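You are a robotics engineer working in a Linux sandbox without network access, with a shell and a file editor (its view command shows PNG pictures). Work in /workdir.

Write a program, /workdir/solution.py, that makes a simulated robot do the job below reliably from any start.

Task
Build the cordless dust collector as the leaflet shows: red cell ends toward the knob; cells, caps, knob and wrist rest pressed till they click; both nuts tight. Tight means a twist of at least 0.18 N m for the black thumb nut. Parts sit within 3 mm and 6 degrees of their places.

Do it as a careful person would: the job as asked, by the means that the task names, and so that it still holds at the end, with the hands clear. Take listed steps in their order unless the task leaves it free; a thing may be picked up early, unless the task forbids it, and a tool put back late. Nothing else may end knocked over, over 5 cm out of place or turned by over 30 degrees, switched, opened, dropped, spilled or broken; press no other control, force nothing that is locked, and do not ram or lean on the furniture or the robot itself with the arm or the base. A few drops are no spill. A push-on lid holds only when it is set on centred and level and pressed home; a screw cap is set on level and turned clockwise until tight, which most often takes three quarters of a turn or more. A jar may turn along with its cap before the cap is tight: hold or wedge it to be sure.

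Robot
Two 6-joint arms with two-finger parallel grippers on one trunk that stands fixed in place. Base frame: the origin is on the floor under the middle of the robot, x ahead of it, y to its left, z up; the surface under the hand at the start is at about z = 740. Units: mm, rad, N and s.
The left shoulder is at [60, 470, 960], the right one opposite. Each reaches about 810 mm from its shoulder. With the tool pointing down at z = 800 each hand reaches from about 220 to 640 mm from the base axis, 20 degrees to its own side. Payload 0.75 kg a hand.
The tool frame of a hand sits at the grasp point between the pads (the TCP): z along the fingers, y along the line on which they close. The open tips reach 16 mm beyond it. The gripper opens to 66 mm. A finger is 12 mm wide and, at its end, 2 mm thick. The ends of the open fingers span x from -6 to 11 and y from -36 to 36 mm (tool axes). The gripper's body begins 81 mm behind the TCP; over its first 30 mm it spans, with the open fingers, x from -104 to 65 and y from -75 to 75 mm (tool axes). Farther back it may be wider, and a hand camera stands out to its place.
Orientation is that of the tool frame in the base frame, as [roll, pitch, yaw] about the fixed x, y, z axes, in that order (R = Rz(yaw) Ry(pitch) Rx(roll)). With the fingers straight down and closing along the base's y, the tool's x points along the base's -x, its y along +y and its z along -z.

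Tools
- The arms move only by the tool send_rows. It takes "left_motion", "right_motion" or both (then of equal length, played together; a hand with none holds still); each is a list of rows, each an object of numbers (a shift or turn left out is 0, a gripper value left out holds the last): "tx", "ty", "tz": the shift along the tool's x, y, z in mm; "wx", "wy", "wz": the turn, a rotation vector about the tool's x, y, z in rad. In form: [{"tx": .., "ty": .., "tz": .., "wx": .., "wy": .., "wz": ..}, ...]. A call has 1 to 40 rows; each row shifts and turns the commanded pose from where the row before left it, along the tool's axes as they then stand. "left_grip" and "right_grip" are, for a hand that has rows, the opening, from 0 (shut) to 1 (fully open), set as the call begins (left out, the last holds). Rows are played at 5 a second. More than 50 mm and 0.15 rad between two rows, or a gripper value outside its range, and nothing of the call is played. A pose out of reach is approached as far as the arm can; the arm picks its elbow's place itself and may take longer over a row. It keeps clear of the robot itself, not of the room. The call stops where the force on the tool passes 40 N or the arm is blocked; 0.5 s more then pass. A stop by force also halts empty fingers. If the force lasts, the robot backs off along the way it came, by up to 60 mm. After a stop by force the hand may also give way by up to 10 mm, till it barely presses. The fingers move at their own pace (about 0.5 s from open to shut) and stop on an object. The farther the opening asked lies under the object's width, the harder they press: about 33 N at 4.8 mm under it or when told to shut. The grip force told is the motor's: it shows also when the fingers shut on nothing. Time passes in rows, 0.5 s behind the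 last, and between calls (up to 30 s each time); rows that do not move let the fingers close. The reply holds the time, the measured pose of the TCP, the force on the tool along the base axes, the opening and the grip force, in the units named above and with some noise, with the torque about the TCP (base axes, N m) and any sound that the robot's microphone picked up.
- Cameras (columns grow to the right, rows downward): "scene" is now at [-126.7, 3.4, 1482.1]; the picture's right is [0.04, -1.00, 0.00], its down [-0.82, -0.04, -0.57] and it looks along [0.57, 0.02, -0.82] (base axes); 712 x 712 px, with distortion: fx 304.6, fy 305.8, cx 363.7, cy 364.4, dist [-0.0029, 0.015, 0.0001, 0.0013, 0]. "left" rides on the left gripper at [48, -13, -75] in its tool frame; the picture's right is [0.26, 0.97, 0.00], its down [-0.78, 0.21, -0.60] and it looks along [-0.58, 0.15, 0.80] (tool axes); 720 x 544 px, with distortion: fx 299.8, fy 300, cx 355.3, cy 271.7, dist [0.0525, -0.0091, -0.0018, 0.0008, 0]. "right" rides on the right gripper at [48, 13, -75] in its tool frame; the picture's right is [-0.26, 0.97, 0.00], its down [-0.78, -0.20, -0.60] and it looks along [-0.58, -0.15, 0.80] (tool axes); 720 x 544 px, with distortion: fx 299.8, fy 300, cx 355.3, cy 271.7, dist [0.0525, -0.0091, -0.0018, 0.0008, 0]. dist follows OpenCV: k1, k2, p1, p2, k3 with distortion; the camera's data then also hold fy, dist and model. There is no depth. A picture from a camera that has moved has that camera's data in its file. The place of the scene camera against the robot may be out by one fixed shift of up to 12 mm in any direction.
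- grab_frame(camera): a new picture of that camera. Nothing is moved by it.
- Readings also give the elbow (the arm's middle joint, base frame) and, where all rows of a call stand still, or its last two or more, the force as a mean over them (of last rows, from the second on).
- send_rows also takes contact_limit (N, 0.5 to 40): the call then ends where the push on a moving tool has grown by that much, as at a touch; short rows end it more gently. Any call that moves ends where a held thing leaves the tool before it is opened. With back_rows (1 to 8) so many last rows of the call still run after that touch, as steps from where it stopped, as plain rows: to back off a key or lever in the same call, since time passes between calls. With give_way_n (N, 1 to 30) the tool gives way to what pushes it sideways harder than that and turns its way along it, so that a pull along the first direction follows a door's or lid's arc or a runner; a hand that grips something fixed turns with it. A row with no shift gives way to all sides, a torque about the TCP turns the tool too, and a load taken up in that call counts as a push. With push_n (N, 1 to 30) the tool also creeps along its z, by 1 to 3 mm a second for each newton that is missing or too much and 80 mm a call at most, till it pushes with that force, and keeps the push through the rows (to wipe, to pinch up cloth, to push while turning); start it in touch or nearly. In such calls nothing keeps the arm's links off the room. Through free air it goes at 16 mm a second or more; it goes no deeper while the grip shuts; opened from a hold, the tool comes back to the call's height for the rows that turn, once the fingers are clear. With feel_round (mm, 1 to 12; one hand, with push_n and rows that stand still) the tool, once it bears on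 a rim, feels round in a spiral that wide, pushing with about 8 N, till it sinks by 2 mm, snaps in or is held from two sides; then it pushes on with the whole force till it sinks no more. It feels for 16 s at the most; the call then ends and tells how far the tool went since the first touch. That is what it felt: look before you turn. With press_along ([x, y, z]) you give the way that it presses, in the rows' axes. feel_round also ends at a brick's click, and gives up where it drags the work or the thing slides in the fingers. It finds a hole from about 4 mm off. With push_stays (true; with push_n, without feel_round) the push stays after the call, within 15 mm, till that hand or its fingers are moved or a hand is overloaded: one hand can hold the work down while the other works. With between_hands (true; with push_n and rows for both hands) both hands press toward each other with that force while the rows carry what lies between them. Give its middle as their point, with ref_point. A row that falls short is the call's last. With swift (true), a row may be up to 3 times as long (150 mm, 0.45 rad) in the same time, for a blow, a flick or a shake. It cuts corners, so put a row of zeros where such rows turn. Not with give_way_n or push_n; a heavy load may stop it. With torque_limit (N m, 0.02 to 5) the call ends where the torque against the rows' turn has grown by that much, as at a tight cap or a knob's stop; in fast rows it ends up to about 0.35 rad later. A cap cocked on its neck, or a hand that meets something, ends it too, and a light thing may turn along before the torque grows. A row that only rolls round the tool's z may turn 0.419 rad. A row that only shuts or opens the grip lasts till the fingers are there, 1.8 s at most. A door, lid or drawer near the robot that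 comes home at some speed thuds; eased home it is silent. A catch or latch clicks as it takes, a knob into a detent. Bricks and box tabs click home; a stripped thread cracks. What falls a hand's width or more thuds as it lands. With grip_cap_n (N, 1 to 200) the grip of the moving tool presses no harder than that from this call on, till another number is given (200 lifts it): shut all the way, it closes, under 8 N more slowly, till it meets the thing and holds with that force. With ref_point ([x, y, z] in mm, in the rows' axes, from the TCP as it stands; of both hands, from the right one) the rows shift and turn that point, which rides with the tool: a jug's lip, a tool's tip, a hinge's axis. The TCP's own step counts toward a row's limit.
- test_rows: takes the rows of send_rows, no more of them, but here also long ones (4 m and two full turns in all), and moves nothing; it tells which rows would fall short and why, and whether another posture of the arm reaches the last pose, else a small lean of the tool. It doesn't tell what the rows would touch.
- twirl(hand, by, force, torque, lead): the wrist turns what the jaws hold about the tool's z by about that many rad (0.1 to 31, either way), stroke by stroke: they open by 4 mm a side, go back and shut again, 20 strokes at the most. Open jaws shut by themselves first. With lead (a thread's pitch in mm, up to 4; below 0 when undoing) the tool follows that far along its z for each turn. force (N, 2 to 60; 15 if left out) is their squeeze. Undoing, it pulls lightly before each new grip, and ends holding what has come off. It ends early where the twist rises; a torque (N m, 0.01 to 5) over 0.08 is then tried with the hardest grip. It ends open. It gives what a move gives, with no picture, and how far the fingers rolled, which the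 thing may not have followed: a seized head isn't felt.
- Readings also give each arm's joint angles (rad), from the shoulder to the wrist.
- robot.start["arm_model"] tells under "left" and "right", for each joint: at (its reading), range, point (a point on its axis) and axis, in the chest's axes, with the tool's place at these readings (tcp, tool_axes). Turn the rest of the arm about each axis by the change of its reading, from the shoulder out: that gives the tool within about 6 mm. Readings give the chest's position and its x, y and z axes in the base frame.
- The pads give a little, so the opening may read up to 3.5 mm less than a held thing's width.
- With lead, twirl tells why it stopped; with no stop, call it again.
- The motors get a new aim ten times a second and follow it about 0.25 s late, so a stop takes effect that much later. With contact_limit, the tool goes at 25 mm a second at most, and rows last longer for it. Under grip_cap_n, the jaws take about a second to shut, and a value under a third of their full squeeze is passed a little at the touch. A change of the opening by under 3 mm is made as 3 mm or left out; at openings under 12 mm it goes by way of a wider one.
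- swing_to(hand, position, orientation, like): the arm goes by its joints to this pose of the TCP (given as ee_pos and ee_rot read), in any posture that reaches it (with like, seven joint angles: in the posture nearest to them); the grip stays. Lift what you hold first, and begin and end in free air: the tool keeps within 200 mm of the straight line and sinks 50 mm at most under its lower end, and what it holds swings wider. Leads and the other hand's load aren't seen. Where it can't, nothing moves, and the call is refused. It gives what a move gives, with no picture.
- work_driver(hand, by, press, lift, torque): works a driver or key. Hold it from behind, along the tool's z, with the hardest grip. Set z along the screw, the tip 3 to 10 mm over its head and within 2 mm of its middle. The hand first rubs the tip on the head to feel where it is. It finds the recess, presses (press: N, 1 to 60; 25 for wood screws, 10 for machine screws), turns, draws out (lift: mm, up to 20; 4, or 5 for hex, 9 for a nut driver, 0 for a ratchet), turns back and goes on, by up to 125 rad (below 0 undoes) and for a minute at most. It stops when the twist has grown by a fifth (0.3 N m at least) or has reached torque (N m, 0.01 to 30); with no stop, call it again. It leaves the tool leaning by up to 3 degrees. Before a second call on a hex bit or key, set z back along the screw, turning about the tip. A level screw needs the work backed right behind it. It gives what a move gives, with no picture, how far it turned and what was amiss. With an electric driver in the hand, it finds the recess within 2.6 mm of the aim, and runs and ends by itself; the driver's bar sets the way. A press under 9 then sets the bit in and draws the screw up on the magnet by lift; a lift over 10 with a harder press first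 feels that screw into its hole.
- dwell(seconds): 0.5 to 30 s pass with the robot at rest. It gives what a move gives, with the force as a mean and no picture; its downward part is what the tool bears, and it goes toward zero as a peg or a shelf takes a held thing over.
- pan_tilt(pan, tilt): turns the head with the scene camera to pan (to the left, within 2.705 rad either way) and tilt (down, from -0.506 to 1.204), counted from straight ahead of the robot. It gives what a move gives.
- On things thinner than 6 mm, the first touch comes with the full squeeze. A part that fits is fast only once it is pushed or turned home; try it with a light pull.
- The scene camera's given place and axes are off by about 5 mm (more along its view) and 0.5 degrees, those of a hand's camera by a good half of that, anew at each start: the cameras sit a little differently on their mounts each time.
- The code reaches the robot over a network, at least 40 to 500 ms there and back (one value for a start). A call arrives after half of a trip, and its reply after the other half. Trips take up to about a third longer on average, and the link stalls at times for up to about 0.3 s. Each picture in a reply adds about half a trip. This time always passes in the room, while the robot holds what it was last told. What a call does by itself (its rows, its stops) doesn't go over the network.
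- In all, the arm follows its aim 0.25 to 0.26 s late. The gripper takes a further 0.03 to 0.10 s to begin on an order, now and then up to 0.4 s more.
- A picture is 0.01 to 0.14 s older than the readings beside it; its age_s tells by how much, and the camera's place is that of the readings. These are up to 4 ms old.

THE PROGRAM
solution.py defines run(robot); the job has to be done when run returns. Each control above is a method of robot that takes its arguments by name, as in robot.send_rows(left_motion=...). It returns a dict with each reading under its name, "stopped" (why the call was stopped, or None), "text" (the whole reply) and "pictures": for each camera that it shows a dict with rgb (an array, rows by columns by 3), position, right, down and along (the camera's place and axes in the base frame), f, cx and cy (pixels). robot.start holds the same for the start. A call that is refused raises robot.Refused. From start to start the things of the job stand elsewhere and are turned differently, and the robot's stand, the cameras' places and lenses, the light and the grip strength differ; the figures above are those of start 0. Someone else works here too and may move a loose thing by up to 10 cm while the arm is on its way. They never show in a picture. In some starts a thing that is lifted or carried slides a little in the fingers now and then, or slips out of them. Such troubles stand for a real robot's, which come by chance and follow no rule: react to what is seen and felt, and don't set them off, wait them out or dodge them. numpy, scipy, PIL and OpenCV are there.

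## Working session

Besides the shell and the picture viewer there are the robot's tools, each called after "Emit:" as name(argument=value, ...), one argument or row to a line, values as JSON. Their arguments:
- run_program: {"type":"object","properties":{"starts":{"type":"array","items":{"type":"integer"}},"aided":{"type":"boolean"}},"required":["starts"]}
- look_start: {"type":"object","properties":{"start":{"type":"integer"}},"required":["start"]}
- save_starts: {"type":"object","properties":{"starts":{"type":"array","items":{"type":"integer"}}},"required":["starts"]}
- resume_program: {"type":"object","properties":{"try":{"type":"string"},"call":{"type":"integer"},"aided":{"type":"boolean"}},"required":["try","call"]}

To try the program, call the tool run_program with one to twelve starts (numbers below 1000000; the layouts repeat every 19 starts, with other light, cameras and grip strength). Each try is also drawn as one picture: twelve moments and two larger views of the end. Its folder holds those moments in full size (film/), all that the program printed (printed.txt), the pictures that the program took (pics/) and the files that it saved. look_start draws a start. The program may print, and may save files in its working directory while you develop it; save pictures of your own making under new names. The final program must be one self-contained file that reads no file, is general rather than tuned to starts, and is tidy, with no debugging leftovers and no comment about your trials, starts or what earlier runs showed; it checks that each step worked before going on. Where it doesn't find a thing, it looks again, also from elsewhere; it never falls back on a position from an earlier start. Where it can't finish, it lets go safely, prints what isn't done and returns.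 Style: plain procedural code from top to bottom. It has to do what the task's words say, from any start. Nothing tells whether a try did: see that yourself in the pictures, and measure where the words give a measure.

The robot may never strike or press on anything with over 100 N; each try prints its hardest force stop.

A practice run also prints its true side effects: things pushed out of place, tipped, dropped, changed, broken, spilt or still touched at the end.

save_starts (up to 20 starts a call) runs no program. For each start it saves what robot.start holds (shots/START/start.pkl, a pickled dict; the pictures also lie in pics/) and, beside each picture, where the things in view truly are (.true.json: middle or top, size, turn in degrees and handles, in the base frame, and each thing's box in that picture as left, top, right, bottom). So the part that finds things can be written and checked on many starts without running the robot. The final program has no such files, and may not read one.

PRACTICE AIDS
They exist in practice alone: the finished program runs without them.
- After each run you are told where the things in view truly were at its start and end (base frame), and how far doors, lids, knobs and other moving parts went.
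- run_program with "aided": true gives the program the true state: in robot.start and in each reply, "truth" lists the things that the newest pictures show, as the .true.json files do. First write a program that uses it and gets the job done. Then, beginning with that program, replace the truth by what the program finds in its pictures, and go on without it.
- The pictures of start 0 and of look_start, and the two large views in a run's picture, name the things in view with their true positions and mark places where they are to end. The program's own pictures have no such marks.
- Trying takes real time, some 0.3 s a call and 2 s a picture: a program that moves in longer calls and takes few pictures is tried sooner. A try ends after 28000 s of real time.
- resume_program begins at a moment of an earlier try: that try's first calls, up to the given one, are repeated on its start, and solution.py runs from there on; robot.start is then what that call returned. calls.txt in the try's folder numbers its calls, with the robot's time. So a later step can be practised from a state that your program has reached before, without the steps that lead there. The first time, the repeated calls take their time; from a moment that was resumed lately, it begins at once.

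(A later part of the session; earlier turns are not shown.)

```bash
cd /workdir; cat src/e_*.py src/f_*.py
```

```text
# ---------------------------------------------------------------- finding things roughly, in a picture laid flat on the table

CELL = 2.0
WOOD = np.array([214, 190, 150])
MAP_X, MAP_Y = np.meshgrid(np.arange(190, 840, CELL), np.arange(-640, 680, CELL), indexing='ij')

room = {}

# Red over green and green over blue, in percent of the brightness, and how widely these spread.
HUES = {'orange': (40, 32, 14), 'green': (-35, 26, 20), 'red': (62, -1, 26), 'mint': (-17, 6, 10), 'pink': (13, -3, 7),
        'blue': (-26, -28, 24), 'wood': (11, 19.5, 9), 'plain': (1, 2, 13)}

# Per kind: the height it is seen at, the turn after which it repeats (0: round), the least score, and its patches as
# (look, weight, x, y, half length, half width, breadth if only a rim).
PATTERNS = {
    'base': (20, 2 * PI, 0.5, [('white', 0.8, 0, -10, 138, 14, 0), ('white', 0.4, 0, 0, 142, 87, 8), ('white', -0.7, 0, 0, 165, 110, 10)]
             + [('white', -0.25, x, y, 22, 22, 8) for x, y in SHAFTS]
             + [('white', -0.1, MIDDLE + k * 115.9, CELL_ROW, 5, 20, 0) for k in (-1, 1)]),
    'housing': (43, PI, 0.35, [('mint', 1, 0, 0, 124, 60, 0), ('mint', -0.7, 0, 0, 150, 92, 16)]),
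    'rest': (44, PI, 0.3, [('pink', 1, 0, 0, 116, 24, 0), ('pink', -1, 0, 0, 140, 50, 14)]),
    'tray': (9, PI, 0.25, [('warm', -1, 0, 0, 166, 133, 8), ('warm', 1, 0, 0, 177, 144, 8)]),
    'filter': (22, PI, 0.12, [('blue', 1, 0, 0, 103, 39, 7), ('blue', 0.2, 0, 0, 20, 6, 0), ('blue', -0.7, 0, 0, 120, 56, 10),
                              ('blue', -0.5, 0, 0, 88, 24, 8)]),
    'grille': (14, PI, 0.35, [(name, 0.25, 0, y, 100, 17, 0) for y in (-20, 20) for name in ('slots', 'dark')]
               + [('slots', -0.3, 0, 0, 124, 56, 16), ('dark', -0.3, 0, 0, 134, 54, 10)]),
    'rotor': (6, 0, 0.4, [('dark', 0.4, 0, 0, 14, 14, 0), ('dark', 0.6, 0, 0, 26, 26, 10), ('dark', -1, 0, 0, 46, 46, 8)]),
    'cell': (13, 2 * PI, 0.4, [('green', 1, -5, 0, 25, 6, 0), ('red', 0.6, 28, 0, 4, 6, 0), ('green', -1, 0, 0, 42, 22, 8)]),
    'cap': (11, 0, 0.25, [('orange', 1, 0, 0, 6, 6, 0), ('orange', -1, 0, 0, 20, 20, 6)]),
    'knob': (14, 0, 0.25, [('mint', 1, 0, 0, 8, 8, 0), ('mint', -1, 0, 0, 26, 26, 7)]),
    'nut': (9, 0, 0.4, [('dark', 1, 0, 0, 11, 11, 0), ('dark', -1, 0, 0, 26, 26, 6)])}


def balanced(view):
    """A view with its colours evened out, so that the table top looks the same in any light."""
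    spots = pixels(view, np.dstack([MAP_X, MAP_Y, 0 * MAP_X + TABLE]))[::6, ::6]
    colours = sample(view['smooth'], spots)[(sample(view['mask'], spots, outside=9) == 0) & room['bare'][::6, ::6]]
    colours = colours[colours.mean(1) > 100]
    if len(colours) < 30:
        return view
    order = np.argsort((colours[:, 0] - colours[:, 2]) / colours.mean(1))
    wood = np.median(colours[order[int(0.6 * len(order)):int(0.9 * len(order))]], 0)
    return dict(view, smooth=view['smooth'] * (WOOD / wood).astype(np.float32))


def looks_like(view, name):
    """How much each pixel has a certain look, from 0 to 1."""
    rgb = view['smooth']
    light = rgb.mean(2) / WOOD.mean()
    if name in HUES:
        u, v, spread = HUES[name]
        scale = 100 / (rgb.mean(2) + 10)
        miss = np.hypot(scale * (rgb[..., 0] - rgb[..., 1]) - u, scale * (rgb[..., 1] - rgb[..., 2]) - v)
        return np.clip(1.6 - miss / spread, 0, 1) * np.clip((light - (0.72 if name == 'wood' else 0.3)) / 0.13, 0, 1)
    if name == 'warm':
        return np.clip((rgb[..., 0] - rgb[..., 2]) / (rgb.mean(2) + 10) / 0.1 - 1.8, 0, 1) + 0.5 * looks_like(view, 'mint')
    if name == 'white':
        return np.clip((rgb[..., 2] / WOOD.mean() - 0.8) / 0.2, 0, 1) * looks_like(view, 'plain')
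    if name == 'dark':
        return np.clip((0.9 - light) / 0.25, 0, 1) * np.clip(2 - np.ptp(rgb, axis=2) / 28, 0, 1)
    raw = view['rgb'].mean(2)
    grain = cv2.blur(abs(raw - cv2.blur(raw, (3, 3))) / (raw + 20), (3, 3))
    return np.clip(grain / 0.03 - 0.3, 0, 1) * np.clip((1 - cv2.blur(light, (3, 3))) / 0.15, 0, 1) * looks_like(view, 'plain')


def laid_flat(view, name, height):
    spots = pixels(view, np.dstack([MAP_X, MAP_Y, 0 * MAP_X + TABLE + height]))
    return sample((looks_like(view, name) * (view['mask'] == 0)).astype(np.float32), spots, outside=0)


def patch(x, y, half_x, half_y, rim, yaw, reach):
    """A patch of a pattern as a filter that averages over it; round where there is no yaw."""
    a, b = np.meshgrid(*[np.arange(-reach, reach + 1) * CELL] * 2, indexing='ij')
    if yaw is None:
        depth = half_x - np.hypot(a, b)
    else:
        c, s = np.cos(yaw), np.sin(yaw)
        depth = np.minimum(half_x - abs(c * a + s * b - x), half_y - abs(c * b - s * a - y))
    cover = np.clip(depth / CELL + 0.5, 0, 1) * (np.clip((rim - depth) / CELL + 0.5, 0, 1) if rim else 1)
    return cover / cover.sum()


def cells_of(points):
    """Row and column in the map under each point."""
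    spots = np.round((np.asarray(points)[..., :2] - [MAP_X[0, 0], MAP_Y[0, 0]]) / CELL).astype(np.int32)
    return spots[..., 0].clip(0, MAP_X.shape[0] - 1), spots[..., 1].clip(0, MAP_X.shape[1] - 1)


def paint(chart, points, value):
    return cv2.fillConvexPoly(chart, cv2.convexHull(np.stack(cells_of(points)[::-1], -1)), float(value))


def disc(radius):
    return cv2.getStructuringElement(cv2.MORPH_ELLIPSE, (2 * round(radius / CELL) + 1,) * 2)


def distance_from(area):
    return cv2.distanceTransform((~area).astype(np.uint8), cv2.DIST_L2, 5).clip(0, 1000) * CELL


def corners_of(thing):
    return apply(thing['pose'], np.vstack([piece['points'] for piece in SHAPES[thing['kind']]]))


def covered(thing, margin, eye=None):
    """The part of the map that a thing stands on, and that it hides from an eye."""
    corners = corners_of(thing)
    if eye is not None:
        corners = np.vstack([corners, eye + (corners - eye) * (TABLE - eye[2]) / (corners[:, 2:] - eye[2])])
    return distance_from(paint(np.zeros(MAP_X.shape, np.uint8), corners, 1) > 0) <= margin


def spot(view, kind, taken, count=1):
    """The likeliest places of a kind of thing, outside the taken part of the map: (score, x, y, yaw) each."""
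    height, period, least, patches = PATTERNS[kind]
    maps = {name: laid_flat(view, name, height) for name in {p[0] for p in patches}}
    reach = int(max(np.hypot(abs(p[2]) + p[4], abs(p[3]) + p[5]) for p in patches) / CELL) + 1
    best, best_yaw = np.full(MAP_X.shape, -9.0), np.zeros(MAP_X.shape)
    for yaw in np.arange(0, period, np.radians(4)) if period else [None]:
        score = sum(cv2.filter2D(flat, -1, sum(p[1] * patch(*p[2:], yaw, reach) for p in patches if p[0] == name),
                                 borderType=cv2.BORDER_CONSTANT) for name, flat in maps.items())
        best_yaw[score > best] = yaw or 0
        best = np.maximum(best, score)
    best[taken] = -9
    found = []
    while len(found) < count and best.max() > least:
        i = np.unravel_index(best.argmax(), best.shape)
        found.append((best[i], MAP_X[i], MAP_Y[i], best_yaw[i]))
        best[covered(dict(kind=kind, pose=at(MAP_X[i], MAP_Y[i]) @ rz(best_yaw[i])), reach / 2)] = -9
    return found


# ---------------------------------------------------------------- getting about, and calibrating the arms

CLEAR = TABLE + 150


def stance(x, y, z, heading, lean=0.0):
    """The tool pointing down, leaning toward its heading, with the camera on the side that faces away from it."""
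    return at(x, y, z) @ rz(heading) @ ry(PI - lean)


def bearing(hand, point):
    return np.arctan2(point[1] - SHOULDER[hand][1], point[0] - SHOULDER[hand][0])


def raised(hand, pose, height):
    """Joint readings with the tool at least that high, drawn in toward the shoulder as far as needed."""
    pose, away = at(z=max(0, height - pose[2, 3])) @ pose, bearing(hand, pose[:3, 3])
    for draw in range(0, 200, 4):
        q = readings_for(hand, at(-draw * np.cos(away), -draw * np.sin(away)) @ pose, False)
        if q is not None and q[2] > LOWEST[2] + 0.1:
            return q
    raise Trouble('a pose is out of reach')


def between(start, end):
    count = int(np.max(abs(end - start) / [0.06, 0.06, 0.08, 0.1, 0.1, 0.13])) + 1
    return [start + (end - start) * i / count for i in range(1, count + 1)]


def rise(robot, hand, height=CLEAR, **options):
    """Go straight up to a height, and make sure of the commanded pose there."""
    arm, pose = arms[hand], tool(hand)
    if pose[2, 3] < height - 12:
        follow(robot, hand, [raised(hand, pose, z) for z in np.linspace(pose[2, 3], height, int((height - pose[2, 3]) / 25) + 2)[1:]],
               **options)
    if not arm['synced']:
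        swing(robot, hand, arm['q'])


def travel(robot, hand, goal, height=CLEAR, **options):
    """Go up, over and down to a pose, with the other arm out of the way."""
    arm = arms[hand]
    end = readings_for(hand, goal)
    if end is None:
        raise Trouble('a pose is out of reach')
    for other in HANDS:
        if other != hand and not arms[other]['parked']:
            park(robot, other)
    rise(robot, hand, height)
    arm['parked'] = False
    top = raised(hand, goal, height)
    path = []
    for q in between(arm['q'], top):
        pose = tool(hand, q)
        path.append(raised(hand, pose, height) if pose[2, 3] < height - 10 else q)
    drop = height - goal[2, 3]
    if drop > 0:
        path += [raised(hand, goal, z) for z in np.linspace(height, goal[2, 3], int(drop / 25) + 2)[1:-1]] + [end]
    reply = follow(robot, hand, path, **options)
    if reply['stopped'] and not arm.get('holding'):
        raise Trouble(f'the {hand} arm was stopped: {reply["stopped"]}')


def park(robot, hand):
    """Fold an arm to its own side, out of the scene camera's view of the table."""
    arm = arms[hand]
    rise(robot, hand)
    rest = np.array([-0.45, -0.25, 1.85, 0, 1.54, np.clip(arm['q'][5], -1.6, 1.6)])
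    follow(robot, hand, between(arm['q'], rest))
    arm['parked'] = True


def gaze(hand, point, height, roll, least_lean=0.0):
    """A pose of the tool, that high above a point, from which its camera sees the point well."""
    away = bearing(hand, point)
    for lean in np.arange(least_lean, 1.2, 0.05):
        pose = stance(*point, away, lean) @ rz(SIDE[hand] * roll) @ at(x=-15, z=-height / np.cos(lean))
        q = readings_for(hand, pose)
        if q is not None and q[2] > 0.55:
            return pose
    return None


def calibrate(base, sightings):
    """Fit each arm's joint offsets, shoulder and camera mount, and the base's place, to what the cameras saw of the base."""
    doubt = np.r_[8, 8, 0.1, [0.025, 0.008, 0.012, 0.05, 0.035, 0.045, 4, 4, 2.5, 0.6, 0.4, 1.5, 0.007, 0.007, 0.007] * 2]
    first, start = {hand: arms[hand]['mount'] for hand in HANDS}, base['pose']

    def errors(scaled):
        v = scaled * doubt
        base['pose'] = at(v[0], v[1]) @ start @ rz(v[2])
        for hand, own in zip(HANDS, v[3:].reshape(2, -1)):
            arms[hand].update(offset=own[:6], shift=own[6:9], mount=at(*own[9:12]) @ first[hand] @ pose_of(np.r_[0, 0, 0, own[12:]]))
        misses = [vector_of(inv(tool(hand, q)) @ base['pose'] @ inv(arms[hand]['mount'] @ seen)) for hand, q, seen in sightings]
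        return np.r_[np.ravel(misses / np.repeat([0.4, 0.002], 3)), scaled]

    return errors(least_squares(errors, np.zeros(len(doubt)), loss='soft_l1', f_scale=2.5).x)[:-len(doubt)].reshape(-1, 6)


def learn_arms(robot, base):
    """Look at the base from several sides with each hand, and calibrate."""
    sightings = []
    for hand in HANDS:
        seen = 0
        for roll, height, lean, aside in ((0, 190, 0, 0), (-2.3, 150, 0.5, 40), (-1.1, 135, 0, -40), (1.1, 150, 0.45, -40),
                                          (2.4, 135, 0, 40), (0.5, 170, 0.3, 0), (-0.5, 170, 0.1, 0), (-1.7, 170, 0.2, 0)):
            pose = gaze(hand, apply(base['pose'], [aside, 0, 0]), height, roll, lean)
            if pose is None or seen == 5:
                continue
            travel(robot, hand, pose)
            view = look(robot, hand)
            turns = np.arange(-0.15, 0.151, 0.015)
            rough = scan(view, base, [view['camera'] @ pose_of([0, 0, 0, a, b, c]) @ inv(view['camera']) @ base['pose']
                                      for c in (-0.08, -0.04, 0, 0.04, 0.08) for a in turns for b in turns], 2)
            found = fit(view, base, rough, [15, 15, 15, 0.1, 0.1, 0.1], (16, 10, 6, 4, 3, 2))
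            if found['share'] > 0.7 and found['count'] > 70:
                sightings.append((hand, view['q'], inv(view['camera']) @ found['pose']))
                seen += 1
        if seen < 3:
            raise Trouble(f'the {hand} camera could not make out the base')
    return calibrate(base, sightings)


def wake(robot):
    for hand in HANDS:
        arms[hand] = dict(offset=np.zeros(6), shift=np.zeros(3), trim=np.zeros(6), mount=MOUNT[hand], synced=False,
                          parked=False, holding=None, clicked=False)
    note(robot.start)
    things.clear()
    shares = {}
    for hand in HANDS:
        arms[hand]['mount'], shares[hand] = find_mount(view_of(robot.start['pictures'][hand], hand), hand)
    for hand in HANDS:
        park(robot, hand)
        if shares[hand] < 0.85:
            mount, share = find_mount(look(robot, hand), hand)
            arms[hand]['mount'] = mount if share > shares[hand] else arms[hand]['mount']
```

```bash
cd /workdir; cat src/g_*.py src/h_*.py
```

```text
# ---------------------------------------------------------------- keeping track of the scene

COUNTS = {'base': 1, 'tray': 2, 'housing': 1, 'rest': 1, 'filter': 1, 'grille': 1, 'rotor': 3, 'cell': 3, 'cap': 3, 'knob': 1, 'nut': 2}
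ROUND = ('rotor', 'cap', 'knob', 'nut')

# How far a thing's middle stays from whatever else has been found.
ELBOW_ROOM = {'tray': 105, 'grille': 28, 'rotor': 14}
REACHES = [np.hypot(MAP_X - x, MAP_Y - y) for x, y, _ in SHOULDER.values()]

# Height of a thing's origin when it lies on the bare table, and when it lies in a tray.
LYING = {'tray': (0, 0), 'base': (PLATE, PLATE), 'cell': (8.8, 16), 'filter': (0, 12), 'grille': (0, 12)}


def every(kind):
    return [thing for thing in things if thing['kind'] == kind]


def free_seats(kind):
    filled = [seat for other, seat in every('base')[0].get('parts', []) if other == kind]
    return [seat for seat in SEATS[kind] if all(apart(seat, other) > 10 for other in filled)]


def build_in(thing, seat):
    """From now on a part counts as a piece of the base."""
    things[:] = [other for other in things if other is not thing]
    every('base')[0].setdefault('parts', []).append((thing['kind'], seat))
    SHAPES['base'] = SHAPES['base'] + [solid(apply(seat, piece['points']), piece['colour'], piece['traced'] and piece['colour'] != 'dark')
                                       for piece in SHAPES[thing['kind']]]


def lying(kind, x, y, yaw):
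    in_tray = any(np.all(abs(apply(inv(tray['pose']), [x, y, 0])[:2]) < [165, 132]) for tray in every('tray'))
    return at(x, y, TABLE + LYING.get(kind, (0, 4))[in_tray]) @ rz(yaw)


def scene_view(robot):
    for hand in HANDS:
        if not arms[hand]['parked']:
            park(robot, hand)
    view = look(robot, 'scene')
    return balanced(dict(view, camera=room['shift'] @ view['camera']))


def find_all(view, kinds):
    """Look for the loose things of some kinds; one that is still where it was keeps its more exact pose."""
    taken = np.zeros(MAP_X.shape, bool)
    for kind in COUNTS:
        if kind in kinds:
            old = every(kind)
            things[:] = [thing for thing in things if thing['kind'] != kind]
            strange = room['strange'] & (kind in ROUND + ('cell', 'grille'))
            barred = (distance_from(taken | strange) <= ELBOW_ROOM.get(kind, 5)) | (np.minimum(*REACHES) > 770 - 1.2 * ELBOW_ROOM.get(kind, 0))
            for _, x, y, yaw in spot(view, kind, barred, len(free_seats(kind)) if kind in SEATS else COUNTS[kind]):
                pose = lying(kind, x, y, yaw)
                same = [thing for thing in old if thing.get('seen') and apart(thing['pose'], pose) < 12]
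                things.append(same[0] if same else dict(kind=kind, pose=pose))
        for thing in every(kind) if kind != 'tray' else []:
            taken |= covered(thing, 3, view['camera'][:3, 3])
        if kind == 'filter':
            chart_table(view)


def chart_table(view):
    """Note where the table is bare, and where something else than the job's things stands or the table ends."""
    wood = cv2.medianBlur(laid_flat(view, 'wood', 0), 5) > 0.5
    ours = np.any([covered(thing, 10, view['camera'][:3, 3]) for thing in things], axis=0)
    room['strange'] = distance_from(distance_from(wood | ours) > 45) <= 45
    room['edge'] = MAP_X[(wood.mean(1) > 0.5).argmax(), 0]
    room['strange'] |= MAP_X < room['edge']
    room['bare'] = wood & ~ours


def relief(skip=()):
    """The height of what stands on each cell of the map; strange things are taken to rise steeply from their foot."""
    behind = room['strange'] & (MAP_X > room['edge'] + 200)
    heights = (TABLE + np.minimum(2.5 * distance_from(~behind), 220)).astype(np.float32)
    pieces = [apply(thing['pose'], piece['points']) for thing in things if not any(thing is t for t in skip)
              for piece in SHAPES[thing['kind']]]
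    drawn = np.zeros_like(heights)
    for corners in sorted(pieces, key=lambda corners: corners[:, 2].max()):
        paint(drawn, corners, corners[:, 2].max())
    return np.maximum(heights, drawn)


def upright(pose, z):
    return at(*pose[:2, 3], z) @ rz(yaw_of(pose))


def examine(view, thing, reach):
    """Fit a loose thing that lies within some reach of where it was thought; tells how well it was seen."""
    kind, prior = thing['kind'], thing['pose']
    steps = np.linspace(-reach, reach, 2 * int(reach / 1.5) + 1)
    turns = {'rotor': np.arange(-3, 4) * 0.128, 'cell': np.arange(-3, 4) * reach / 200}.get(
        kind, [0] if kind in ROUND else np.arange(-2, 3) * reach / 600)
    rough = scan(view, thing, [at(x, y) @ prior @ rz(turn) for turn in turns for x in steps for y in steps], 1.5)
    doubt = [4, 4, 3, 0.001, 0.12, 0.1] if kind == 'cell' else [4, 4, 1.5, 0.005, 0.005, 0.1]
    return fit(view, thing, rough, doubt, (8, 5, 3, 2) if kind in ROUND else (12, 8, 5, 3, 2))


def notice(view, thing, reach):
    """Update a loose thing from a hand camera's view, if it shows there."""
    found = examine(view, thing, reach)
    seen = found['share'] > 0.6 and found['count'] >= 12
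    if seen:
        thing.update(pose=found['pose'], seen=True)
    return seen


def notice_base(view, reach=20):
    """Update the base from a hand camera's view, searching within some reach; false if the view speaks against it."""
    base = every('base')[0]
    prior, steps = upright(base['pose'], TABLE + PLATE), np.linspace(-reach, reach, 15)
    doubt, widths = [3, 3, 1, 0.003, 0.003, 0.02], (8, 5, 3, 2)
    if len(outline(view, base, prior)['points']) < 70:
        base['pose'] = fit(view, base, prior, np.divide(doubt, 4), (3, 2))['pose']
        return True
    found = fit(view, base, prior, doubt, widths)
    if found['share'] < 0.7:
        rough = scan(view, base, [at(x, y) @ prior @ rz(turn) for turn in steps / 120 for x in steps for y in steps], 2)
        found = max(found, fit(view, base, rough, doubt, widths), key=lambda result: result['share'])
    seen = found['share'] > 0.5
    if seen:
        base['pose'] = found['pose']
    return seen


def get_ready(robot):
    """Find the base, calibrate on it, and then find everything else."""
    room.update(shift=np.eye(4), bare=MAP_X > 0, strange=MAP_X < 0)
    wake(robot)
    view = scene_view(robot)
    find_all(view, ['base'])
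    if not every('base'):
        raise Trouble('the base was not found')
    base = every('base')[0]
    rough = base['pose']
    learn_arms(robot, base)
    room['shift'] = at(*(base['pose'] - rough)[:2, 3])
    find_all(dict(view, camera=room['shift'] @ view['camera']), list(COUNTS)[1:])
# ---------------------------------------------------------------- choosing grips, stopping places and the base's place

# Per kind: the width between the pads, the fingertips' height over the part's origin and how far they reach down
# beside it, the grip's sideways place, and the height over its seat at which the part first meets what takes it.
GRIPS = {'base': (26, 0, 23, 0, 0), 'rotor': (26, 9.5, 8.5, 0, 25), 'cap': (17.6, 2.5, 11.5, 0, 6.3), 'cell': (17.7, -4.5, 13.5, 0, 8),
         'knob': (23.8, 3, 17, 0, 11), 'rest': (56, 22, 24, 0, 16), 'housing': (3.8, 49, 23, 40.4, 87),
         'filter': (5.7, 12.5, 11.5, 0, 27), 'grille': (8, 5, 12.5, 0, 15), 'nut': (25.8, 3.5, 10.5, 0, 12.5)}
LEANS = np.radians([0, 8, -8, 15, -15, 21, -21, 27, -27, 32, 37, 42])
PAD = at(3.3, 0, 13.3)
TRAIL = 120.0

SEATS = {'rotor': [at(*spot, 12) for spot in SHAFTS], 'cap': [at(*spot, 31) for spot in SHAFTS],
         'cell': [at(*spot, 12.5) for spot in BAYS], 'knob': [at(*SPINDLE, 1)], 'rest': [at(MIDDLE, CELL_ROW, 0)],
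         'housing': [at(MIDDLE, MOTOR_ROW, 0)], 'filter': [at(MIDDLE, MOTOR_ROW, 45.5)],
         'grille': [at(MIDDLE, MOTOR_ROW, 72)], 'nut': [at(*spot, 74.3) for spot in STUDS]}
STOPS = dict.fromkeys(('rotor', 'cap', 'knob'), [at(x, y) for x, y in ((100, -5), (16, -8), (-52, -8), (-112, -2))])
STOPS.update(cell=[at(x, -14, 8.8) for x in (100, 16, -52)],
             nut=[at(126, 5), at(MIDDLE - 60, MOTOR_ROW, 74.4), at(MIDDLE + 60, MOTOR_ROW, 74.4)])


def span(kind):
    """How wide the fingers open for a part."""
    return min(FULL_OPENING, max(20, GRIPS[kind][0] + 11))


def underside(opening):
    """Points all over what faces down on the gripper."""
    tip, root = np.array(FINGER_TIP), np.array([(-26, 6, -50), (20, 5, -32), (20, 24, -32), (-24, 24, -40)])
    steps = np.linspace(0, 1, 6)
    finger = [(1 - t) * (tip[i - 1] * s + tip[i] * (1 - s)) + t * (root[i - 1] * s + root[i] * (1 - s))
              for i in range(4) for s in steps[1:] for t in np.linspace(0, 1, 12)]
    body = [(x, y, z) for low, high, half, z in ((-30, 35, 75, -78), (35, 65, 36, -70), (-104, -30, 36, -81))
            for x in np.linspace(low, high, (high - low) // 5 + 1) for y in np.linspace(-half, half, half * 2 // 5 + 1)]
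    return np.vstack([finger_points(finger, opening, side) for side in (-1, 1)] + [body])


def grips_on(kind):
    """The ways to hold a part: a cost and the tool's pose in the part's axes each."""
    _, height, _, aside, _ = GRIPS[kind]
    for lean in LEANS:
        for along in (0, -35, 35) if kind == 'rest' else [0]:
            for across in {aside, -aside}:
                for heading in (0, PI) if kind == 'cell' else [0]:
                    tip = height + 4 * np.cos(lean) + 4.85 * abs(np.sin(lean))
                    yield (lean / 0.35) ** 2 + abs(along) / 35, stance(along, across, tip, heading, lean) @ inv(PAD)


def turns_of(kind):
    """The turns about the upright that make no difference to a part."""
    return np.arange(24) * PI / 12 if kind in ROUND + ('base',) else [0] if kind == 'cell' else [0, PI]


def obstacles(thing):
    heights = relief([thing])
    return dict(points=underside(span(thing['kind'])), near=cv2.dilate(heights, disc(2)), wide=cv2.dilate(heights, disc(8)))


def strain(hand, pose, lift):
    """How awkward it is for an arm to come down on a pose from above."""
    cost = 0.0
    for height in (0, lift):
        q = readings_for(hand, at(z=height) @ pose)
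        if q is None or q[2] < 0.45 or abs(q[5]) > 2.85:
            return np.inf
        cost = max(cost, (max(0, 0.85 - q[2]) / 0.25) ** 2 + (q[5] / 4) ** 2)
    return cost


def best_pose(hand, kind, place, grip, lift, around, shun=()):
    """The cheapest pose of the tool that has this grip on a part at some place, and its cost."""
    best = (np.inf, None)
    for turn in turns_of(kind):
        pose = place @ rz(turn) @ grip
        cost = strain(hand, pose, lift) + 5 * sum(abs(pose[:3, 1] @ other[:3, 1]) > 0.85 for other in shun)
        if cost < best[0]:
            points = apply(pose, around['points'])
            cells = cells_of(points)
            cost += 20 * np.any(around['near'][cells] > points[:, 2]) + min(4, np.sum(around['wide'][cells] > points[:, 2]) / 4)
        best = (cost, pose) if cost < best[0] else best
    return best


def way_to_move(thing, start, end, around, lift):
    """The cheapest way to take a part from one place to another in one grip."""
    kind, best = thing['kind'], dict(cost=np.inf)
    for hand in HANDS:
        if max(apart(place, at(*SHOULDER[hand])) for place in (start, end)) < 790:
            for cost, grip in grips_on(kind):
                if cost < best['cost']:
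                    put, down = best_pose(hand, kind, end, grip, lift + 10, around)
                    if cost + put < best['cost']:
                        take, up = best_pose(hand, kind, start, grip, 40, around, thing.get('shun', ()))
                        if cost + put + take < best['cost']:
                            best = dict(cost=cost + put + take, thing=thing, hand=hand, grip=grip, up=up, down=down, end=end)
    return best


def stops_for(thing):
    """Free places on the base where a small part can be set down to be gripped anew."""
    places = [every('base')[0]['pose'] @ stop for stop in STOPS.get(thing['kind'], ())]
    return [place for place in places if all(apart(place, other['pose']) > 62 for other in every(thing['kind']))]


def next_move(kind):
    """The move toward the hardest free seat of a kind: straight there, or to a stop on the way."""
    base, mouth, options = every('base')[0]['pose'], GRIPS[kind][4], []
    parts = [(thing, obstacles(thing)) for thing in every(kind)]
    for seat in free_seats(kind):
        ways = [dict(way_to_move(thing, thing['pose'], base @ seat, around, mouth), seat=seat) for thing, around in parts]
        for thing, around in parts:
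            extra = 2.5 + 3 * thing.get('stops', 0)
            for place in stops_for(thing):
                least = min(way['cost'] for way in ways)
                first = way_to_move(thing, thing['pose'], place, around, 10) if least > extra else dict(cost=np.inf)
                if first['cost'] + extra < least:
                    second = way_to_move(thing, place, base @ seat, around, mouth)
                    ways.append(dict(first, seat=None, cost=first['cost'] + second['cost'] + extra))
        options.append(min(ways, key=lambda way: way['cost']))
    return max(options, key=lambda way: way['cost'])


def level(pose):
    """A pose's place and direction on the table, as complex numbers."""
    return complex(*pose[:2, 3]), np.exp(1j * yaw_of(pose))


def reach_cost(hand, kind, spots, directions):
    """A quick guess at how hard it is to hold a part at these places and directions."""
    leans = np.radians(np.arange(-26, 43, 4))[:, None]
    way = (spots - complex(*SHOULDER[hand][:2])) / directions
    way = abs(way) if kind in ROUND + ('base',) else abs(way.real) + 1j * (abs(way.imag) - GRIPS[kind][3])
    stretch = np.maximum(0, abs(way - 200 * np.sin(leans)) - (545 if kind == 'housing' else 562))
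    return ((leans / 0.35) ** 2 + (stretch / 14) ** 2).min(0)


def seats_cost(kinds, middles, directions):
    """How hard the free seats of some kinds are to serve, with the base at each of these places."""
    cost = np.zeros(len(middles))
    for kind in kinds:
        for seat in free_seats(kind):
            by_hand = []
            for hand in HANDS:
                take = min([reach_cost(hand, kind, *level(thing['pose']))[0] for thing in every(kind)], default=0)
                put = reach_cost(hand, kind, middles + directions * level(seat)[0], directions)
                by_hand.append(np.minimum(np.maximum(put, take), put + 2.5 if kind in STOPS else np.inf))
            cost += np.minimum(*by_hand) ** 1.5 / 2
    return cost


def best_drag(kinds, later):
    """How to drag the base over free table to bring seats into reach: the gain, the motor to hold, its shift, the turn.

    The base trails and turns behind the point that is pulled.
    """
    base = every('base')[0]
    taken = np.any([covered(thing, 0) for thing in things if thing is not base]
                   + [room['strange'] & (MAP_X > room['edge'] + 200)], 0)
    space = distance_from(taken) - distance_from(~taken)
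    rim = np.r_[np.add.outer(np.linspace(-145, 145, 20), [-90j, 90j]).ravel(), np.add.outer(np.linspace(-90j, 90j, 13), [-145, 145]).ravel()]
    middle, direction = level(base['pose'])
    motor, x, y = np.mgrid[0:3, -150:61:10, -150:151:10].reshape(3, -1)
    shift, lever = x + 1j * y, np.array([complex(*spot) for spot in SHAFTS])[motor]
    held, turn, free = middle + direction * lever, np.zeros(len(motor)), np.ones(len(motor), bool)
    for share in np.linspace(0, 1, 7):
        if share:
            turn += (np.conj(directions * lever) * shift).imag / 6 / (TRAIL ** 2 + abs(lever) ** 2)
        directions = direction * np.exp(1j * turn)
        middles = held + share * shift - directions * lever
        outline_then = middles[:, None] + directions[:, None] * rim
        gap, brink = space[cells_of(np.dstack([outline_then.real, outline_then.imag]))].min(1), outline_then.real.min(1)
        if not share:
            least_gap, least_brink = min(12, gap[0] - 2), min(room['edge'] + 8, brink[0] - 2)
        free &= (gap >= least_gap) & (brink >= least_brink)
    effort = np.min([np.maximum(*[reach_cost(hand, 'base', spots, 1) for spots in (held, held + shift)]) for hand in HANDS], 0)
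    afterwards = seats_cost(later, middles, directions)
    cost = seats_cost(kinds, middles, directions) + np.minimum(afterwards, afterwards[free].min() + 4)
    total = np.where(free, cost + abs(shift) / 100 + effort, np.inf)
    i = total.argmin()
    return cost[abs(shift).argmin()] - total[i], motor[i], shift[i], turn[i]
```

```bash
cd /workdir; cat src/i_*.py src/j_*.py; for f in build ed log state trace x8 x12 x13 see; do echo "#### $f"; cat dev/$f.py; done
```

```text
# ---------------------------------------------------------------- taking, carrying and seating parts

CLICKING = ('cap', 'cell', 'knob', 'rest')
HOVER = 45.0


def grasp(robot, hand, kind, pose):
    """From above, go down beside a part and shut the fingers on it."""
    arm = arms[hand]
    width, _, depth = GRIPS[kind][:3]
    above = at(z=depth + 4) @ pose
    glide(robot, hand, above, 15, opening=span(kind))
    settle(robot, hand, above, 1.5, 3)
    trim = arm['trim']
    glide(robot, hand, pose, 6)
    if height_over(hand, pose) < 5:
        settle(robot, hand, pose, 0.9, 2)
    if height_over(hand, pose) > 2.5:
        arm['trim'] = trim
        raise Trouble(f'the fingers did not get down beside the {kind}')
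    fingers(robot, hand, 0)
    if not width - 4 < arm['opening'] < width + 2:
        raise Trouble(f'the fingers did not shut on the {kind}')


def let_go(robot, hand, kind):
    fingers(robot, hand)
    fingers(robot, hand, span(kind))
    arms[hand]['holding'] = None
    rise(robot, hand, tool(hand)[2, 3] + HOVER)


def see_held(view, hand):
    """Update how a part sits in the fingers, where it may have slid or pivoted; tells whether it is there."""
    arm = arms[hand]
    thing, pad = arm['holding'], tool(hand) @ PAD
    axes = inv(arm['hold']) @ PAD
    doubt = [0.7, 0.7, 0.7, 0.004, 0.025, 0.008]
    found = fit(view, thing, tool(hand) @ arm['hold'], doubt, axes=axes)
    if found['share'] < 0.65:
        steps, turns = np.arange(-9, 9.1, 1.5), np.arange(-5, 6) * 0.04
        rough = scan(view, thing, [pad @ at(x, 0, z) @ ry(turn) @ inv(axes) for x in steps for z in steps for turn in turns], 1.5)
        found = max(found, fit(view, thing, rough, np.multiply(doubt, 2), axes=axes), key=lambda result: result['share'])
    thing['pose'] = found['pose']
    arm['hold'] = inv(tool(hand)) @ found['pose']
    return found['share'] > 0.4


def take(robot, way):
    """Go to a loose part, look at it, and lift it; tells whether the planned grip still suited."""
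    hand, thing = way['hand'], way['thing']
    arm, kind = arms[hand], thing['kind']
    travel(robot, hand, at(z=HOVER) @ way['up'], opening=FULL_OPENING)
    view = look(robot, hand)
    if not notice(view, thing, 18):
        raise Trouble(f'the {kind} is not where it was')
    for other in things:
        if other['kind'] in SEATS and not other.get('seen') and apart(other['pose'], thing['pose']) < 100:
            notice(view, other, 12)
    _, pose = best_pose(hand, kind, thing['pose'], way['grip'], 40, obstacles(thing), thing.get('shun', ()))
    if pose is None or norm(vector_of(inv(way['up']) @ pose)[3:]) > 0.6:
        return False
    grasp(robot, hand, kind, pose)
    aside = (inv(tool(hand)) @ pose)[1, 3]
    arm.update(holding=thing, hold=at(y=-aside) @ inv(tool(hand)) @ thing['pose'])
    glide(robot, hand, at(z=25) @ tool(hand), 8)
    if not see_held(look(robot, hand), hand):
        raise Trouble(f'the {kind} is not in the fingers')
    return True


def carry(robot, hand, goal):
    """Bring a held part to a pose of the tool, high enough to pass over the studs."""
    arm = arms[hand]
    hanging = tool(hand)[2, 3] - corners_of(arm['holding'])[:, 2].min()
    travel(robot, hand, goal, max(CLEAR, TABLE + PLATE + 102 + hanging))


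def aim_at(robot, hand, seat):
    """Look at the held part and the base; gives the tool's pose that puts the part on a seat."""
    arm, view = arms[hand], look(robot, hand)
    kind = arm['holding']['kind']
    if not see_held(view, hand):
        raise Trouble(f'the {kind} is not in the fingers')
    if not notice_base(view):
        raise Trouble('the base is not where it was')
    place = every('base')[0]['pose'] @ seat
    turn = yaw_of(inv(place) @ tool(hand) @ arm['hold'])
    return place @ rz(turn if kind in ROUND else PI * np.round(turn / PI)) @ inv(arm['hold'])


def lower(robot, hand, goal):
    """Go down in stages, so as not to press hard where the part sticks."""
    before = np.inf
    while 1 < height_over(hand, goal) < before - 2:
        before = height_over(hand, goal)
        glide(robot, hand, at(z=max(before - 12, 0)) @ goal, 4, free=False)


def enter(robot, hand, seat):
    """Work the held part into what takes it; gives the tool's pose with the part seated."""
    kind = arms[hand]['holding']['kind']
    mouth = GRIPS[kind][4]
    home = mouth - 2.5 if mouth < 10 or kind == 'nut' else 3
    for attempt in range(8):
        goal = aim_at(robot, hand, seat)
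        glide(robot, hand, at(z=mouth + 4) @ goal, 5)
        if attempt == 0:
            goal = aim_at(robot, hand, seat)
        settle(robot, hand, at(z=mouth + 3) @ goal, 0.6, 3)
        glide(robot, hand, at(z=mouth - 2) @ goal, 2.5, free=False)
        push(robot, hand, at(z=mouth - 2) @ goal, 5)
        if height_over(hand, goal) > mouth - 2.5:
            down = tool(hand)[2, :3] * -1
            play(robot, hand, [arms[hand]['aim']] * 3, push_n=8, feel_round=3 + attempt % 3, press_along=down.tolist())
            goal = aim_at(robot, hand, seat)
        for turn in (0, 0.04, 0.06) if height_over(hand, goal) < mouth - 2.5 else ():
            if turn:
                sway(robot, hand, at(z=height_over(hand, goal) - 2) @ goal, turn)
            lower(robot, hand, goal)
            if height_over(hand, goal) < home:
                return goal
        glide(robot, hand, at(z=mouth + 10) @ goal, 5, free=False)
        rise(robot, hand, 0)
    raise Trouble(f'the {kind} does not go in')


def press(robot, hand, goal):
    """Push harder and harder until there is a click; tells whether there was one."""
    for force in (10, 18, 26, 32):
        if not arms[hand]['clicked']:
            push(robot, hand, goal, force)
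    return arms[hand]['clicked']


def put(robot, way):
    """Carry the held part to its seat or its stop, and leave it there."""
    hand, thing, seat = way['hand'], way['thing'], way['seat']
    kind, base = thing['kind'], every('base')[0]
    if seat is None:
        stop = inv(base['pose']) @ way['end']
        carry(robot, hand, at(z=25) @ way['down'])
        goal = aim_at(robot, hand, stop)
        glide(robot, hand, at(z=6) @ goal, 8)
        settle(robot, hand, at(z=5) @ goal, 1.5, 2)
        glide(robot, hand, at(z=-1.5) @ goal, 2.5, free=False)
        thing.update(pose=upright(tool(hand) @ arms[hand]['hold'], way['end'][2, 3]), stops=thing.get('stops', 0) + 1, shun=[])
        let_go(robot, hand, kind)
        return
    mouth = GRIPS[kind][4]
    carry(robot, hand, at(z=mouth + 14) @ way['down'])
    arms[hand]['clicked'] = False
    goal = enter(robot, hand, seat)
    place = tool(hand) @ arms[hand]['hold']
    if kind in CLICKING:
        print('  CLICK', press(robot, hand, goal))
    else:
        push(robot, hand, goal, 4)
    let_go(robot, hand, kind)
    view = look(robot, hand)
    thing['pose'] = base['pose'] @ seat @ rz(yaw_of(inv(base['pose'] @ seat) @ place) if kind in ROUND else 0)
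    notice_base(view)
    found = fit(view, thing, thing['pose'], [2, 2, 3, 0.03, 0.03, 0.05])
    print('  seated', round(found['share'], 2), found['count'], _d(base['pose'] @ seat, found['pose']))
    build_in(thing, seat @ rz(yaw_of(inv(base['pose'] @ seat) @ place) if kind in ROUND else 0))


def drag_base(robot, motor, shift, turn):
    """Hold a motor, or the hub of the rotor on it, and draw the base over the table."""
    base = every('base')[0]
    hub = at(*SHAFTS[motor], 2 if free_seats('rotor') else 21.5)
    start, around = base['pose'] @ hub, obstacles(dict(kind='base'))
    move = at(shift.real, shift.imag) @ start @ rz(turn) @ inv(start)
    ways = []
    for hand in HANDS:
        for cost, grip in grips_on('base'):
            take, pose = best_pose(hand, 'base', start, grip, 40, around)
            if pose is not None:
                ways.append((cost + take + strain(hand, move @ pose, 30), hand, pose))
    cost, hand, pose = min(ways, key=lambda way: way[0])
    travel(robot, hand, at(z=HOVER) @ pose, opening=FULL_OPENING)
    if not notice_base(look(robot, hand)):
        raise Trouble('the base is not where it was')
    pose = base['pose'] @ hub @ inv(start) @ pose
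    grasp(robot, hand, 'base', pose)
    first, goal = tool(hand), at(z=0.5) @ move @ pose
    glide(robot, hand, goal, 10, free=False)
    lag = (goal - tool(hand))[:2, 3].clip(-25, 25)
    glide(robot, hand, at(*lag) @ goal, 10, free=False)
    base['pose'] = at(*(tool(hand) - first)[:2, 3]) @ base['pose'] @ hub @ rz(turn) @ inv(hub)
    let_go(robot, hand, 'base')
    if not notice_base(look(robot, hand), 25):
        raise Trouble('the base is not where it was')
# ---------------------------------------------------------------- the job

BELOW = ('rotor', 'cap', 'cell', 'knob', 'rest')
ABOVE = ('housing', 'filter', 'grille', 'nut')


def arrange(robot, kinds, later):
    for _ in range(3):
        gain, *drag = best_drag(kinds, later)
        if gain < 2:
            break
        drag_base(robot, *drag)


def recover(robot):
    for hand, arm in arms.items():
        if arm['holding'] is not None and arm['opening'] > 2:
            raise Trouble('still holding')
        if not arm['parked']:
            fingers(robot, hand, max(arm['opening'] + 8, 30))
            arm['holding'] = None
    find_all(scene_view(robot), [kind for kind in SEATS if free_seats(kind)])


def install(robot, kind):
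    setbacks = 0
    while free_seats(kind):
        try:
            if not every(kind):
                raise Trouble(f'no {kind} was found')
            way = next_move(kind)
            if way['cost'] == np.inf:
                raise Trouble(f'the {kind} cannot be brought to its place')
            if take(robot, way):
                put(robot, way)
            else:
                setbacks += 1
        except Trouble as trouble:
            print('SETBACK', robot.n, trouble)
            setbacks += 1
            if setbacks > 3:
                raise
            recover(robot)
#### build
import glob,sys,base64,zlib
def core(): return '\n\n\n'.join(open(f).read().strip() for f in sorted(glob.glob('/workdir/src/?_*.py')))+'\n'
if __name__=='__main__':
    s=core()
    for f in sys.argv[1:]:
        if f.endswith('.pkl'): s+='\nSTATE='+repr(base64.b64encode(zlib.compress(open(f,'rb').read())))
        else: s+='\n'+open(f).read()
    open('/workdir/solution.py','w').write(s.rstrip()+'\n')
#### ed
def sub(p,a,b):
    s=open(p).read();assert s.count(a)>=1,(p,a);open(p,'w').write(s.replace(a,b))
def cut(p,a,b,new):
    s=open(p).read();i=s.index(a);j=s.index(b,i) if b else len(s);open(p,'w').write(s[:i]+new+s[j:])
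import glob
A,B,C,D,E,F,G,H,I,J=[glob.glob(f'/workdir/src/{c}_*.py')[0] for c in 'abcdefghij']
#### log
import pickle as _pk, time as _tm, copy as _cp
np.set_printoptions(suppress=True,linewidth=170,precision=2)
LOG=[];CALLS=[]
class Spy:
    def __init__(s,r): s.r=r;s.start=r.start;s.Refused=r.Refused;s.n=0;s.last=r.start;s.truth=r.start.get('truth')
    def __getattr__(s,k):
        f=getattr(s.r,k)
        def g(**a):
            s.n+=1;r=f(**a)
            if r.get('truth'): s.truth=r['truth']
            if 'clock' in r: s.last=r
            CALLS.append(dict(n=s.n,name=k,args={a_:b for a_,b in a.items() if not a_.endswith('motion')},reply={a_:b for a_,b in r.items() if a_!='pictures'}))
            if r.get('stopped') and k!='send_rows': print('  STOP',s.n,k,r['stopped'])
            return r
        return g
_look=look
def look(robot,camera):
    v=_look(robot,camera)
    LOG.append(dict(n=robot.n,view={k:(cv2.imencode('.png',x)[1] if k in('rgb','mask') else x) for k,x in v.items() if k!='smooth'},arms=_cp.deepcopy(arms),things=_cp.deepcopy(things),truth=robot.truth,fits=[]))
    return v
_fit=fit
def fit(view,thing,pose,*a,**k):
    r=_fit(view,thing,pose,*a,**k)
    if LOG: LOG[-1]['fits'].append(dict(i=[j for j,t in enumerate(things) if t is thing],kind=thing['kind'],prior=pose,**r))
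    return r
def dump(**k): _pk.dump(dict(log=LOG,calls=CALLS,plays=PLAYS,room=room,**k),open('log.pkl','wb'))
_play=play
PLAYS=[]
def play(robot,hand,aims,opening=None,**o):
    q0=arms[hand]['q'].copy();r=_play(robot,hand,aims,opening,**o)
    PLAYS.append(dict(n=robot.n,hand=hand,q0=q0,aims=[joints_for(hand,a) for a in aims],q=arms[hand]['q'].copy(),force=arms[hand]['force'],stopped=r['stopped'],trim=arms[hand]['trim'],clock=r['clock'],text=r['text']))
    return r
#### state
import base64 as _b64, zlib as _zl
def checkpoint(robot,name):
    _pk.dump(dict(n=robot.n,arms=arms,things=things,room=room,extra=EXTRA),open(f'cp_{name}.pkl','wb'));print('CHECKPOINT',name,'call',robot.n,'clock',robot.last['clock'])
EXTRA={}
def resume(robot):
    d=_pk.loads(_zl.decompress(_b64.b64decode(STATE)));arms.update(d['arms']);things[:]=d['things'];room.update(d['room']);EXTRA.update(d['extra']);robot.n=d['n'];remerge();[a.setdefault('clicked',False) for a in arms.values()]
def err(hand,goal):
    t=tool(hand);return np.r_[t[:3,3]-goal[:3,3],np.degrees(Rotation.from_matrix(t[:3,:3]@goal[:3,:3].T).as_rotvec())]
def remerge():
    SHAPES['base']=base_shape();b=every('base')[0];parts=b.pop('parts',[])
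    for k,s in parts: build_in(dict(kind=k),s)
    for t in list(things):
        if 'seat' in t: build_in(t,t['seat'])
#### trace
def _f(a): return '['+' '.join(f'{x:.1f}' for x in np.ravel(a))+']'
def _d(a,b): return _f(vector_of(inv(a)@b)*[1,1,1,57.3,57.3,57.3])
GOAL={}
def _wrap(name,after,before=None):
    f=globals()[name]
    def g(*a,**k):
        c=before(*a,**k) if before else None
        r=f(*a,**k);after(r,c,*a,**k);return r
    globals()[name]=g
def _lastfit(): f=LOG[-1]['fits'][-1];return f"{f['share']:.2f}/{f['count']}"
def _nm(r,c,kind): print(f"PLAN {kind} cost {r['cost']:.1f}",*([r['hand'],'lean',round(np.degrees(np.arccos(-r['up'][2,2]))),_f(r['thing']['pose'][:2,3]),'->','stop' if r['seat'] is None else _f(r['seat'][:2,3])] if 'hand' in r else []))
_wrap('next_move',_nm)
_wrap('best_drag',lambda r,c,*a:print('DRAG?',np.round(r[0],1),r[1],r[2],np.degrees(r[3]).round(1)))
_wrap('drag_base',lambda r,c,robot,m,sh,t:print(' dragged',_f((every('base')[0]['pose']@at(*SHAFTS[m])-c@at(*SHAFTS[m]))[:2,3]),np.degrees(wrap(yaw_of(every('base')[0]['pose'])-yaw_of(c))).round(1)),lambda *a:every('base')[0]['pose'])
_wrap('notice',lambda r,c,v,t,reach:reach>12 and (not r or LOG[-1]['fits'][-1]['share']<.75 or apart(c,t['pose'])>8) and print(' notice',t['kind'],r,_lastfit(),_f(t['pose'][:3,3]-c[:3,3])),lambda v,t,reach:t['pose'])
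_wrap('grasp',lambda r,c,robot,h,k,p:(abs(err(h,p)[:3]).max()>1.5 or k not in ('rotor','cap')) and print(' grasp',robot.n,_f(err(h,p)),arms[h]['opening']))
def _big(a,b,t,r): v=abs(vector_of(inv(a)@b));return v[:3].max()>t or v[3:].max()>np.radians(r)
def _sh(r,c,v,h):
    if not r or LOG[-1]['fits'][-1]['share']<.65 or _big(c,arms[h]['hold'],2,2): print('  held',_lastfit(),_d(c,arms[h]['hold']))
_wrap('see_held',_sh,lambda v,h:arms[h]['hold'])
def _nb(r,c,v,reach=0):
    if not r or LOG[-1]['fits'][-1]['share']<.8 or _big(c,every('base')[0]['pose'],2,.7): print('  base',_lastfit(),_d(c,every('base')[0]['pose']))
_wrap('notice_base',_nb,lambda v,reach=0:every('base')[0]['pose'])
def _aa(r,c,robot,h,seat): GOAL[h]=r;e=err(h,r);e[2]<4 and print('  at',_f(e))
_wrap('aim_at',_aa)
_wrap('push',lambda r,c,robot,h,g,f,**k:print(f'  push {f}',robot.n,_f(c),'->',_f(err(h,GOAL.get(h,g))[:3]),'F',_f(arms[h]['force'])),lambda robot,h,g,f,**k:err(h,GOAL.get(h,g))[:3])
_KEYS=('clock','left_','right_','left j','right j','chest','head')
def _pl(r,c,robot,h,*a,**k):
    t=[l for l in r['text'].split('\n') if l.strip() and not l.startswith(_KEYS)]
    if t: print('  TEXT',robot.n,' | '.join(t).replace('; the commanded pose is now the measured one','').replace('it sank and bears again, or is held from two sides','sank').replace('tool went since the first touch','').replace('stopped in row','row')[:330])
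_wrap('play',_pl)
_wrap('sway',lambda r,c,robot,h,g,t:print(f'  sway {t}',robot.n,_f(c),'->',_f(err(h,GOAL.get(h,g))),'F',_f(arms[h]['force'])),lambda robot,h,g,t:err(h,GOAL.get(h,g))[:3])
#### x8
def run(robot):
    robot=Spy(robot)
    try:
        if 'STATE' in globals(): resume(robot)
        else: get_ready(robot);checkpoint(robot,'ready')
        for kinds,later in ((BELOW,ABOVE),(ABOVE,())):
            if all(len(free_seats(k))==len(SEATS[k]) for k in kinds): arrange(robot,kinds,later);checkpoint(robot,'arr'+kinds[0])
            for k in kinds:
                if free_seats(k) and k!='nut': install(robot,k);checkpoint(robot,k)
    except Trouble as e: print('TROUBLE',robot.n,e)
    finally: dump()
#### x12
def tq(r,h): return _f(np.array(r[h+'_ft_torque'])*100)
def run(robot):
    robot=Spy(robot)
    try:
        resume(robot)
        hand='right';seat=SEATS['nut'][1];mouth=13.5;base=every('base')[0];nut=arms[hand]['holding'];arm=arms[hand]
        goal=enter(robot,hand,seat);h=height_over(hand,goal)
        let_go(robot,hand,'nut');checkpoint(robot,'nuton')
        nut['pose']=base['pose']@seat@at(z=h);B0=base['pose']
        for i in range(10):
            stud=base['pose']@seat
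            def pose(a,z): return stance(*stud[:2,3],TABLE+PLATE+seat[2,3]+z+3.5+17.3,a)
            a0=bearing(hand,stud[:3,3]);a0=max((a0+2.75,a0-2.75),key=lambda a:-SIDE[hand]*readings_for(hand,pose(a,h),False)[5])
            q=readings_for(hand,pose(a0,h+18))
            follow(robot,hand,between(arm['q'],q),opening=44)
            v=look(robot,hand);notice_base(v);nut['pose']=base['pose']@seat@at(z=h)
            f=fit(v,nut,nut['pose'],[.5,.5,3,.01,.01,.01]);h=(inv(base['pose']@seat)@f['pose'])[2,3];stud=base['pose']@seat
            print('NUT',robot.n,round(f['share'],2),f['count'],_d(stud,f['pose']),'base',_d(B0,base['pose']))
            grasp(robot,hand,'nut',pose(a0,h))
            stop=None;q6=arm['q'][5]
            for part in range(3):
                r=follow(robot,hand,[pressing(hand,pose(a0-a,h-a/6.28),[0,0,-6]) for a in np.arange(1,19)*.1+1.8*part],free=False,torque_limit=.25)
                print('  ',robot.n,round(arm['q'][5]-q6,2),tq(r,hand),_f(arm['force']),_f(tool(hand)[:3,3]-pose(0,0)[:3,3]),r['stopped'])
                if r['stopped']: stop=1;break
            h=h-abs(arm['q'][5]-q6)/6.28
            fingers(robot,hand);fingers(robot,hand,44);rise(robot,hand,tool(hand)[2,3]+18)
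            if stop: break
        v=look(robot,hand);notice_base(v);f=fit(v,nut,base['pose']@seat@at(z=h),[.5,.5,3,.01,.01,.01]);print('END',_d(base['pose']@seat,f['pose']),_d(B0,base['pose']))
    except Trouble as e: print('TROUBLE',robot.n,e)
    finally: dump()
#### x13
def tq(r,h): return _f(np.array(r[h+'_ft_torque'])*100)
def run(robot):
    robot=Spy(robot)
    try:
        resume(robot)
        hand='right';seat=SEATS['nut'][1];base=every('base')[0];arm=arms[hand];h=.9
        nut=min(every('nut'),key=lambda t:apart(t['pose'],base['pose']@seat))
        for i in range(2):
            stud=base['pose']@seat
            def pose(a,z): return stance(*stud[:2,3],TABLE+PLATE+seat[2,3]+z+3.5+17.3,a)
            a0=bearing(hand,stud[:3,3])+2.7
            swing(robot,hand,readings_for(hand,pose(a0,h+20)))
            v=look(robot,hand);notice_base(v);nut['pose']=base['pose']@seat@at(z=h)
            f=fit(v,nut,nut['pose'],[.5,.5,3,.01,.01,.01]);h=(inv(base['pose']@seat)@f['pose'])[2,3];stud=base['pose']@seat
            if i==0: B0=base['pose']
            print('NUT',robot.n,round(f['share'],2),f['count'],_d(stud,f['pose']),'base',_d(B0,base['pose']))
            grasp(robot,hand,'nut',pose(a0,h));q6=arm['q'][5];high=0
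            for part in range(18):
                r=follow(robot,hand,[pressing(hand,pose(a0-a,h-a/6.28),[0,0,-6]) for a in np.arange(1,7)*.05+.3*part],free=False,torque_limit=.25)
                t=r[hand+'_ft_torque'][2];print(f"{arm['q'][5]-q6:.2f}:{t:.2f}",end=' ')
                high+=t>.26
                if r['stopped'] or high>1: break
            print();h=h-abs(arm['q'][5]-q6)/6.28
            if r['stopped'] or high>1:
                r=note(robot.dwell(seconds=1));print('dwell',tq(r,hand));high=9
            fingers(robot,hand);fingers(robot,hand,44);rise(robot,hand,tool(hand)[2,3]+18)
            if high==9: break
        v=look(robot,hand);notice_base(v);f=fit(v,nut,base['pose']@seat@at(z=h),[.5,.5,3,.01,.01,.01]);print('END',_d(base['pose']@seat,f['pose']),_d(B0,base['pose']))
    except Trouble as e: print('TROUBLE',robot.n,e)
    finally: dump()
#### see
from off import *
# see.py run idx[,idx] [crop half]
d=load(sys.argv[1]);ims=[];half=int(sys.argv[3]) if len(sys.argv)>3 else 0
for i in map(int,sys.argv[2].split(',')):
    l=d['log'][i];v=restore(l);sc=2 if 0<half<200 else 1;im=None;ctr=None
    for f in l['fits']:
        if f['i']:
            t=min(every(f['kind']),key=lambda t:apart(t['pose'],f['pose']));t['pose']=f['pose'];im=overlay(v,t,f['pose'],sc,im=im)
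            if ctr is None: ctr=pixels(v,f['pose'][:3,3])
        print(i,'call',l['n'],f['kind'],round(f['share'],2),f['count'])
    if im is None: im=cv2.resize(v['rgb'],None,fx=sc,fy=sc)
    if half:
        c=np.clip(ctr if ctr is not None else [360,300],half,np.array(v['rgb'].shape[1::-1])-half).astype(int);im=im[(c[1]-half)*sc:(c[1]+half)*sc,(c[0]-half)*sc:(c[0]+half)*sc]
    ims.append(im)
h=max(i.shape[0] for i in ims)
cv2.imwrite('/workdir/v.png',np.hstack([np.pad(i,((0,h-i.shape[0]),(0,0),(0,0))) for i in ims])[...,::-1])
```

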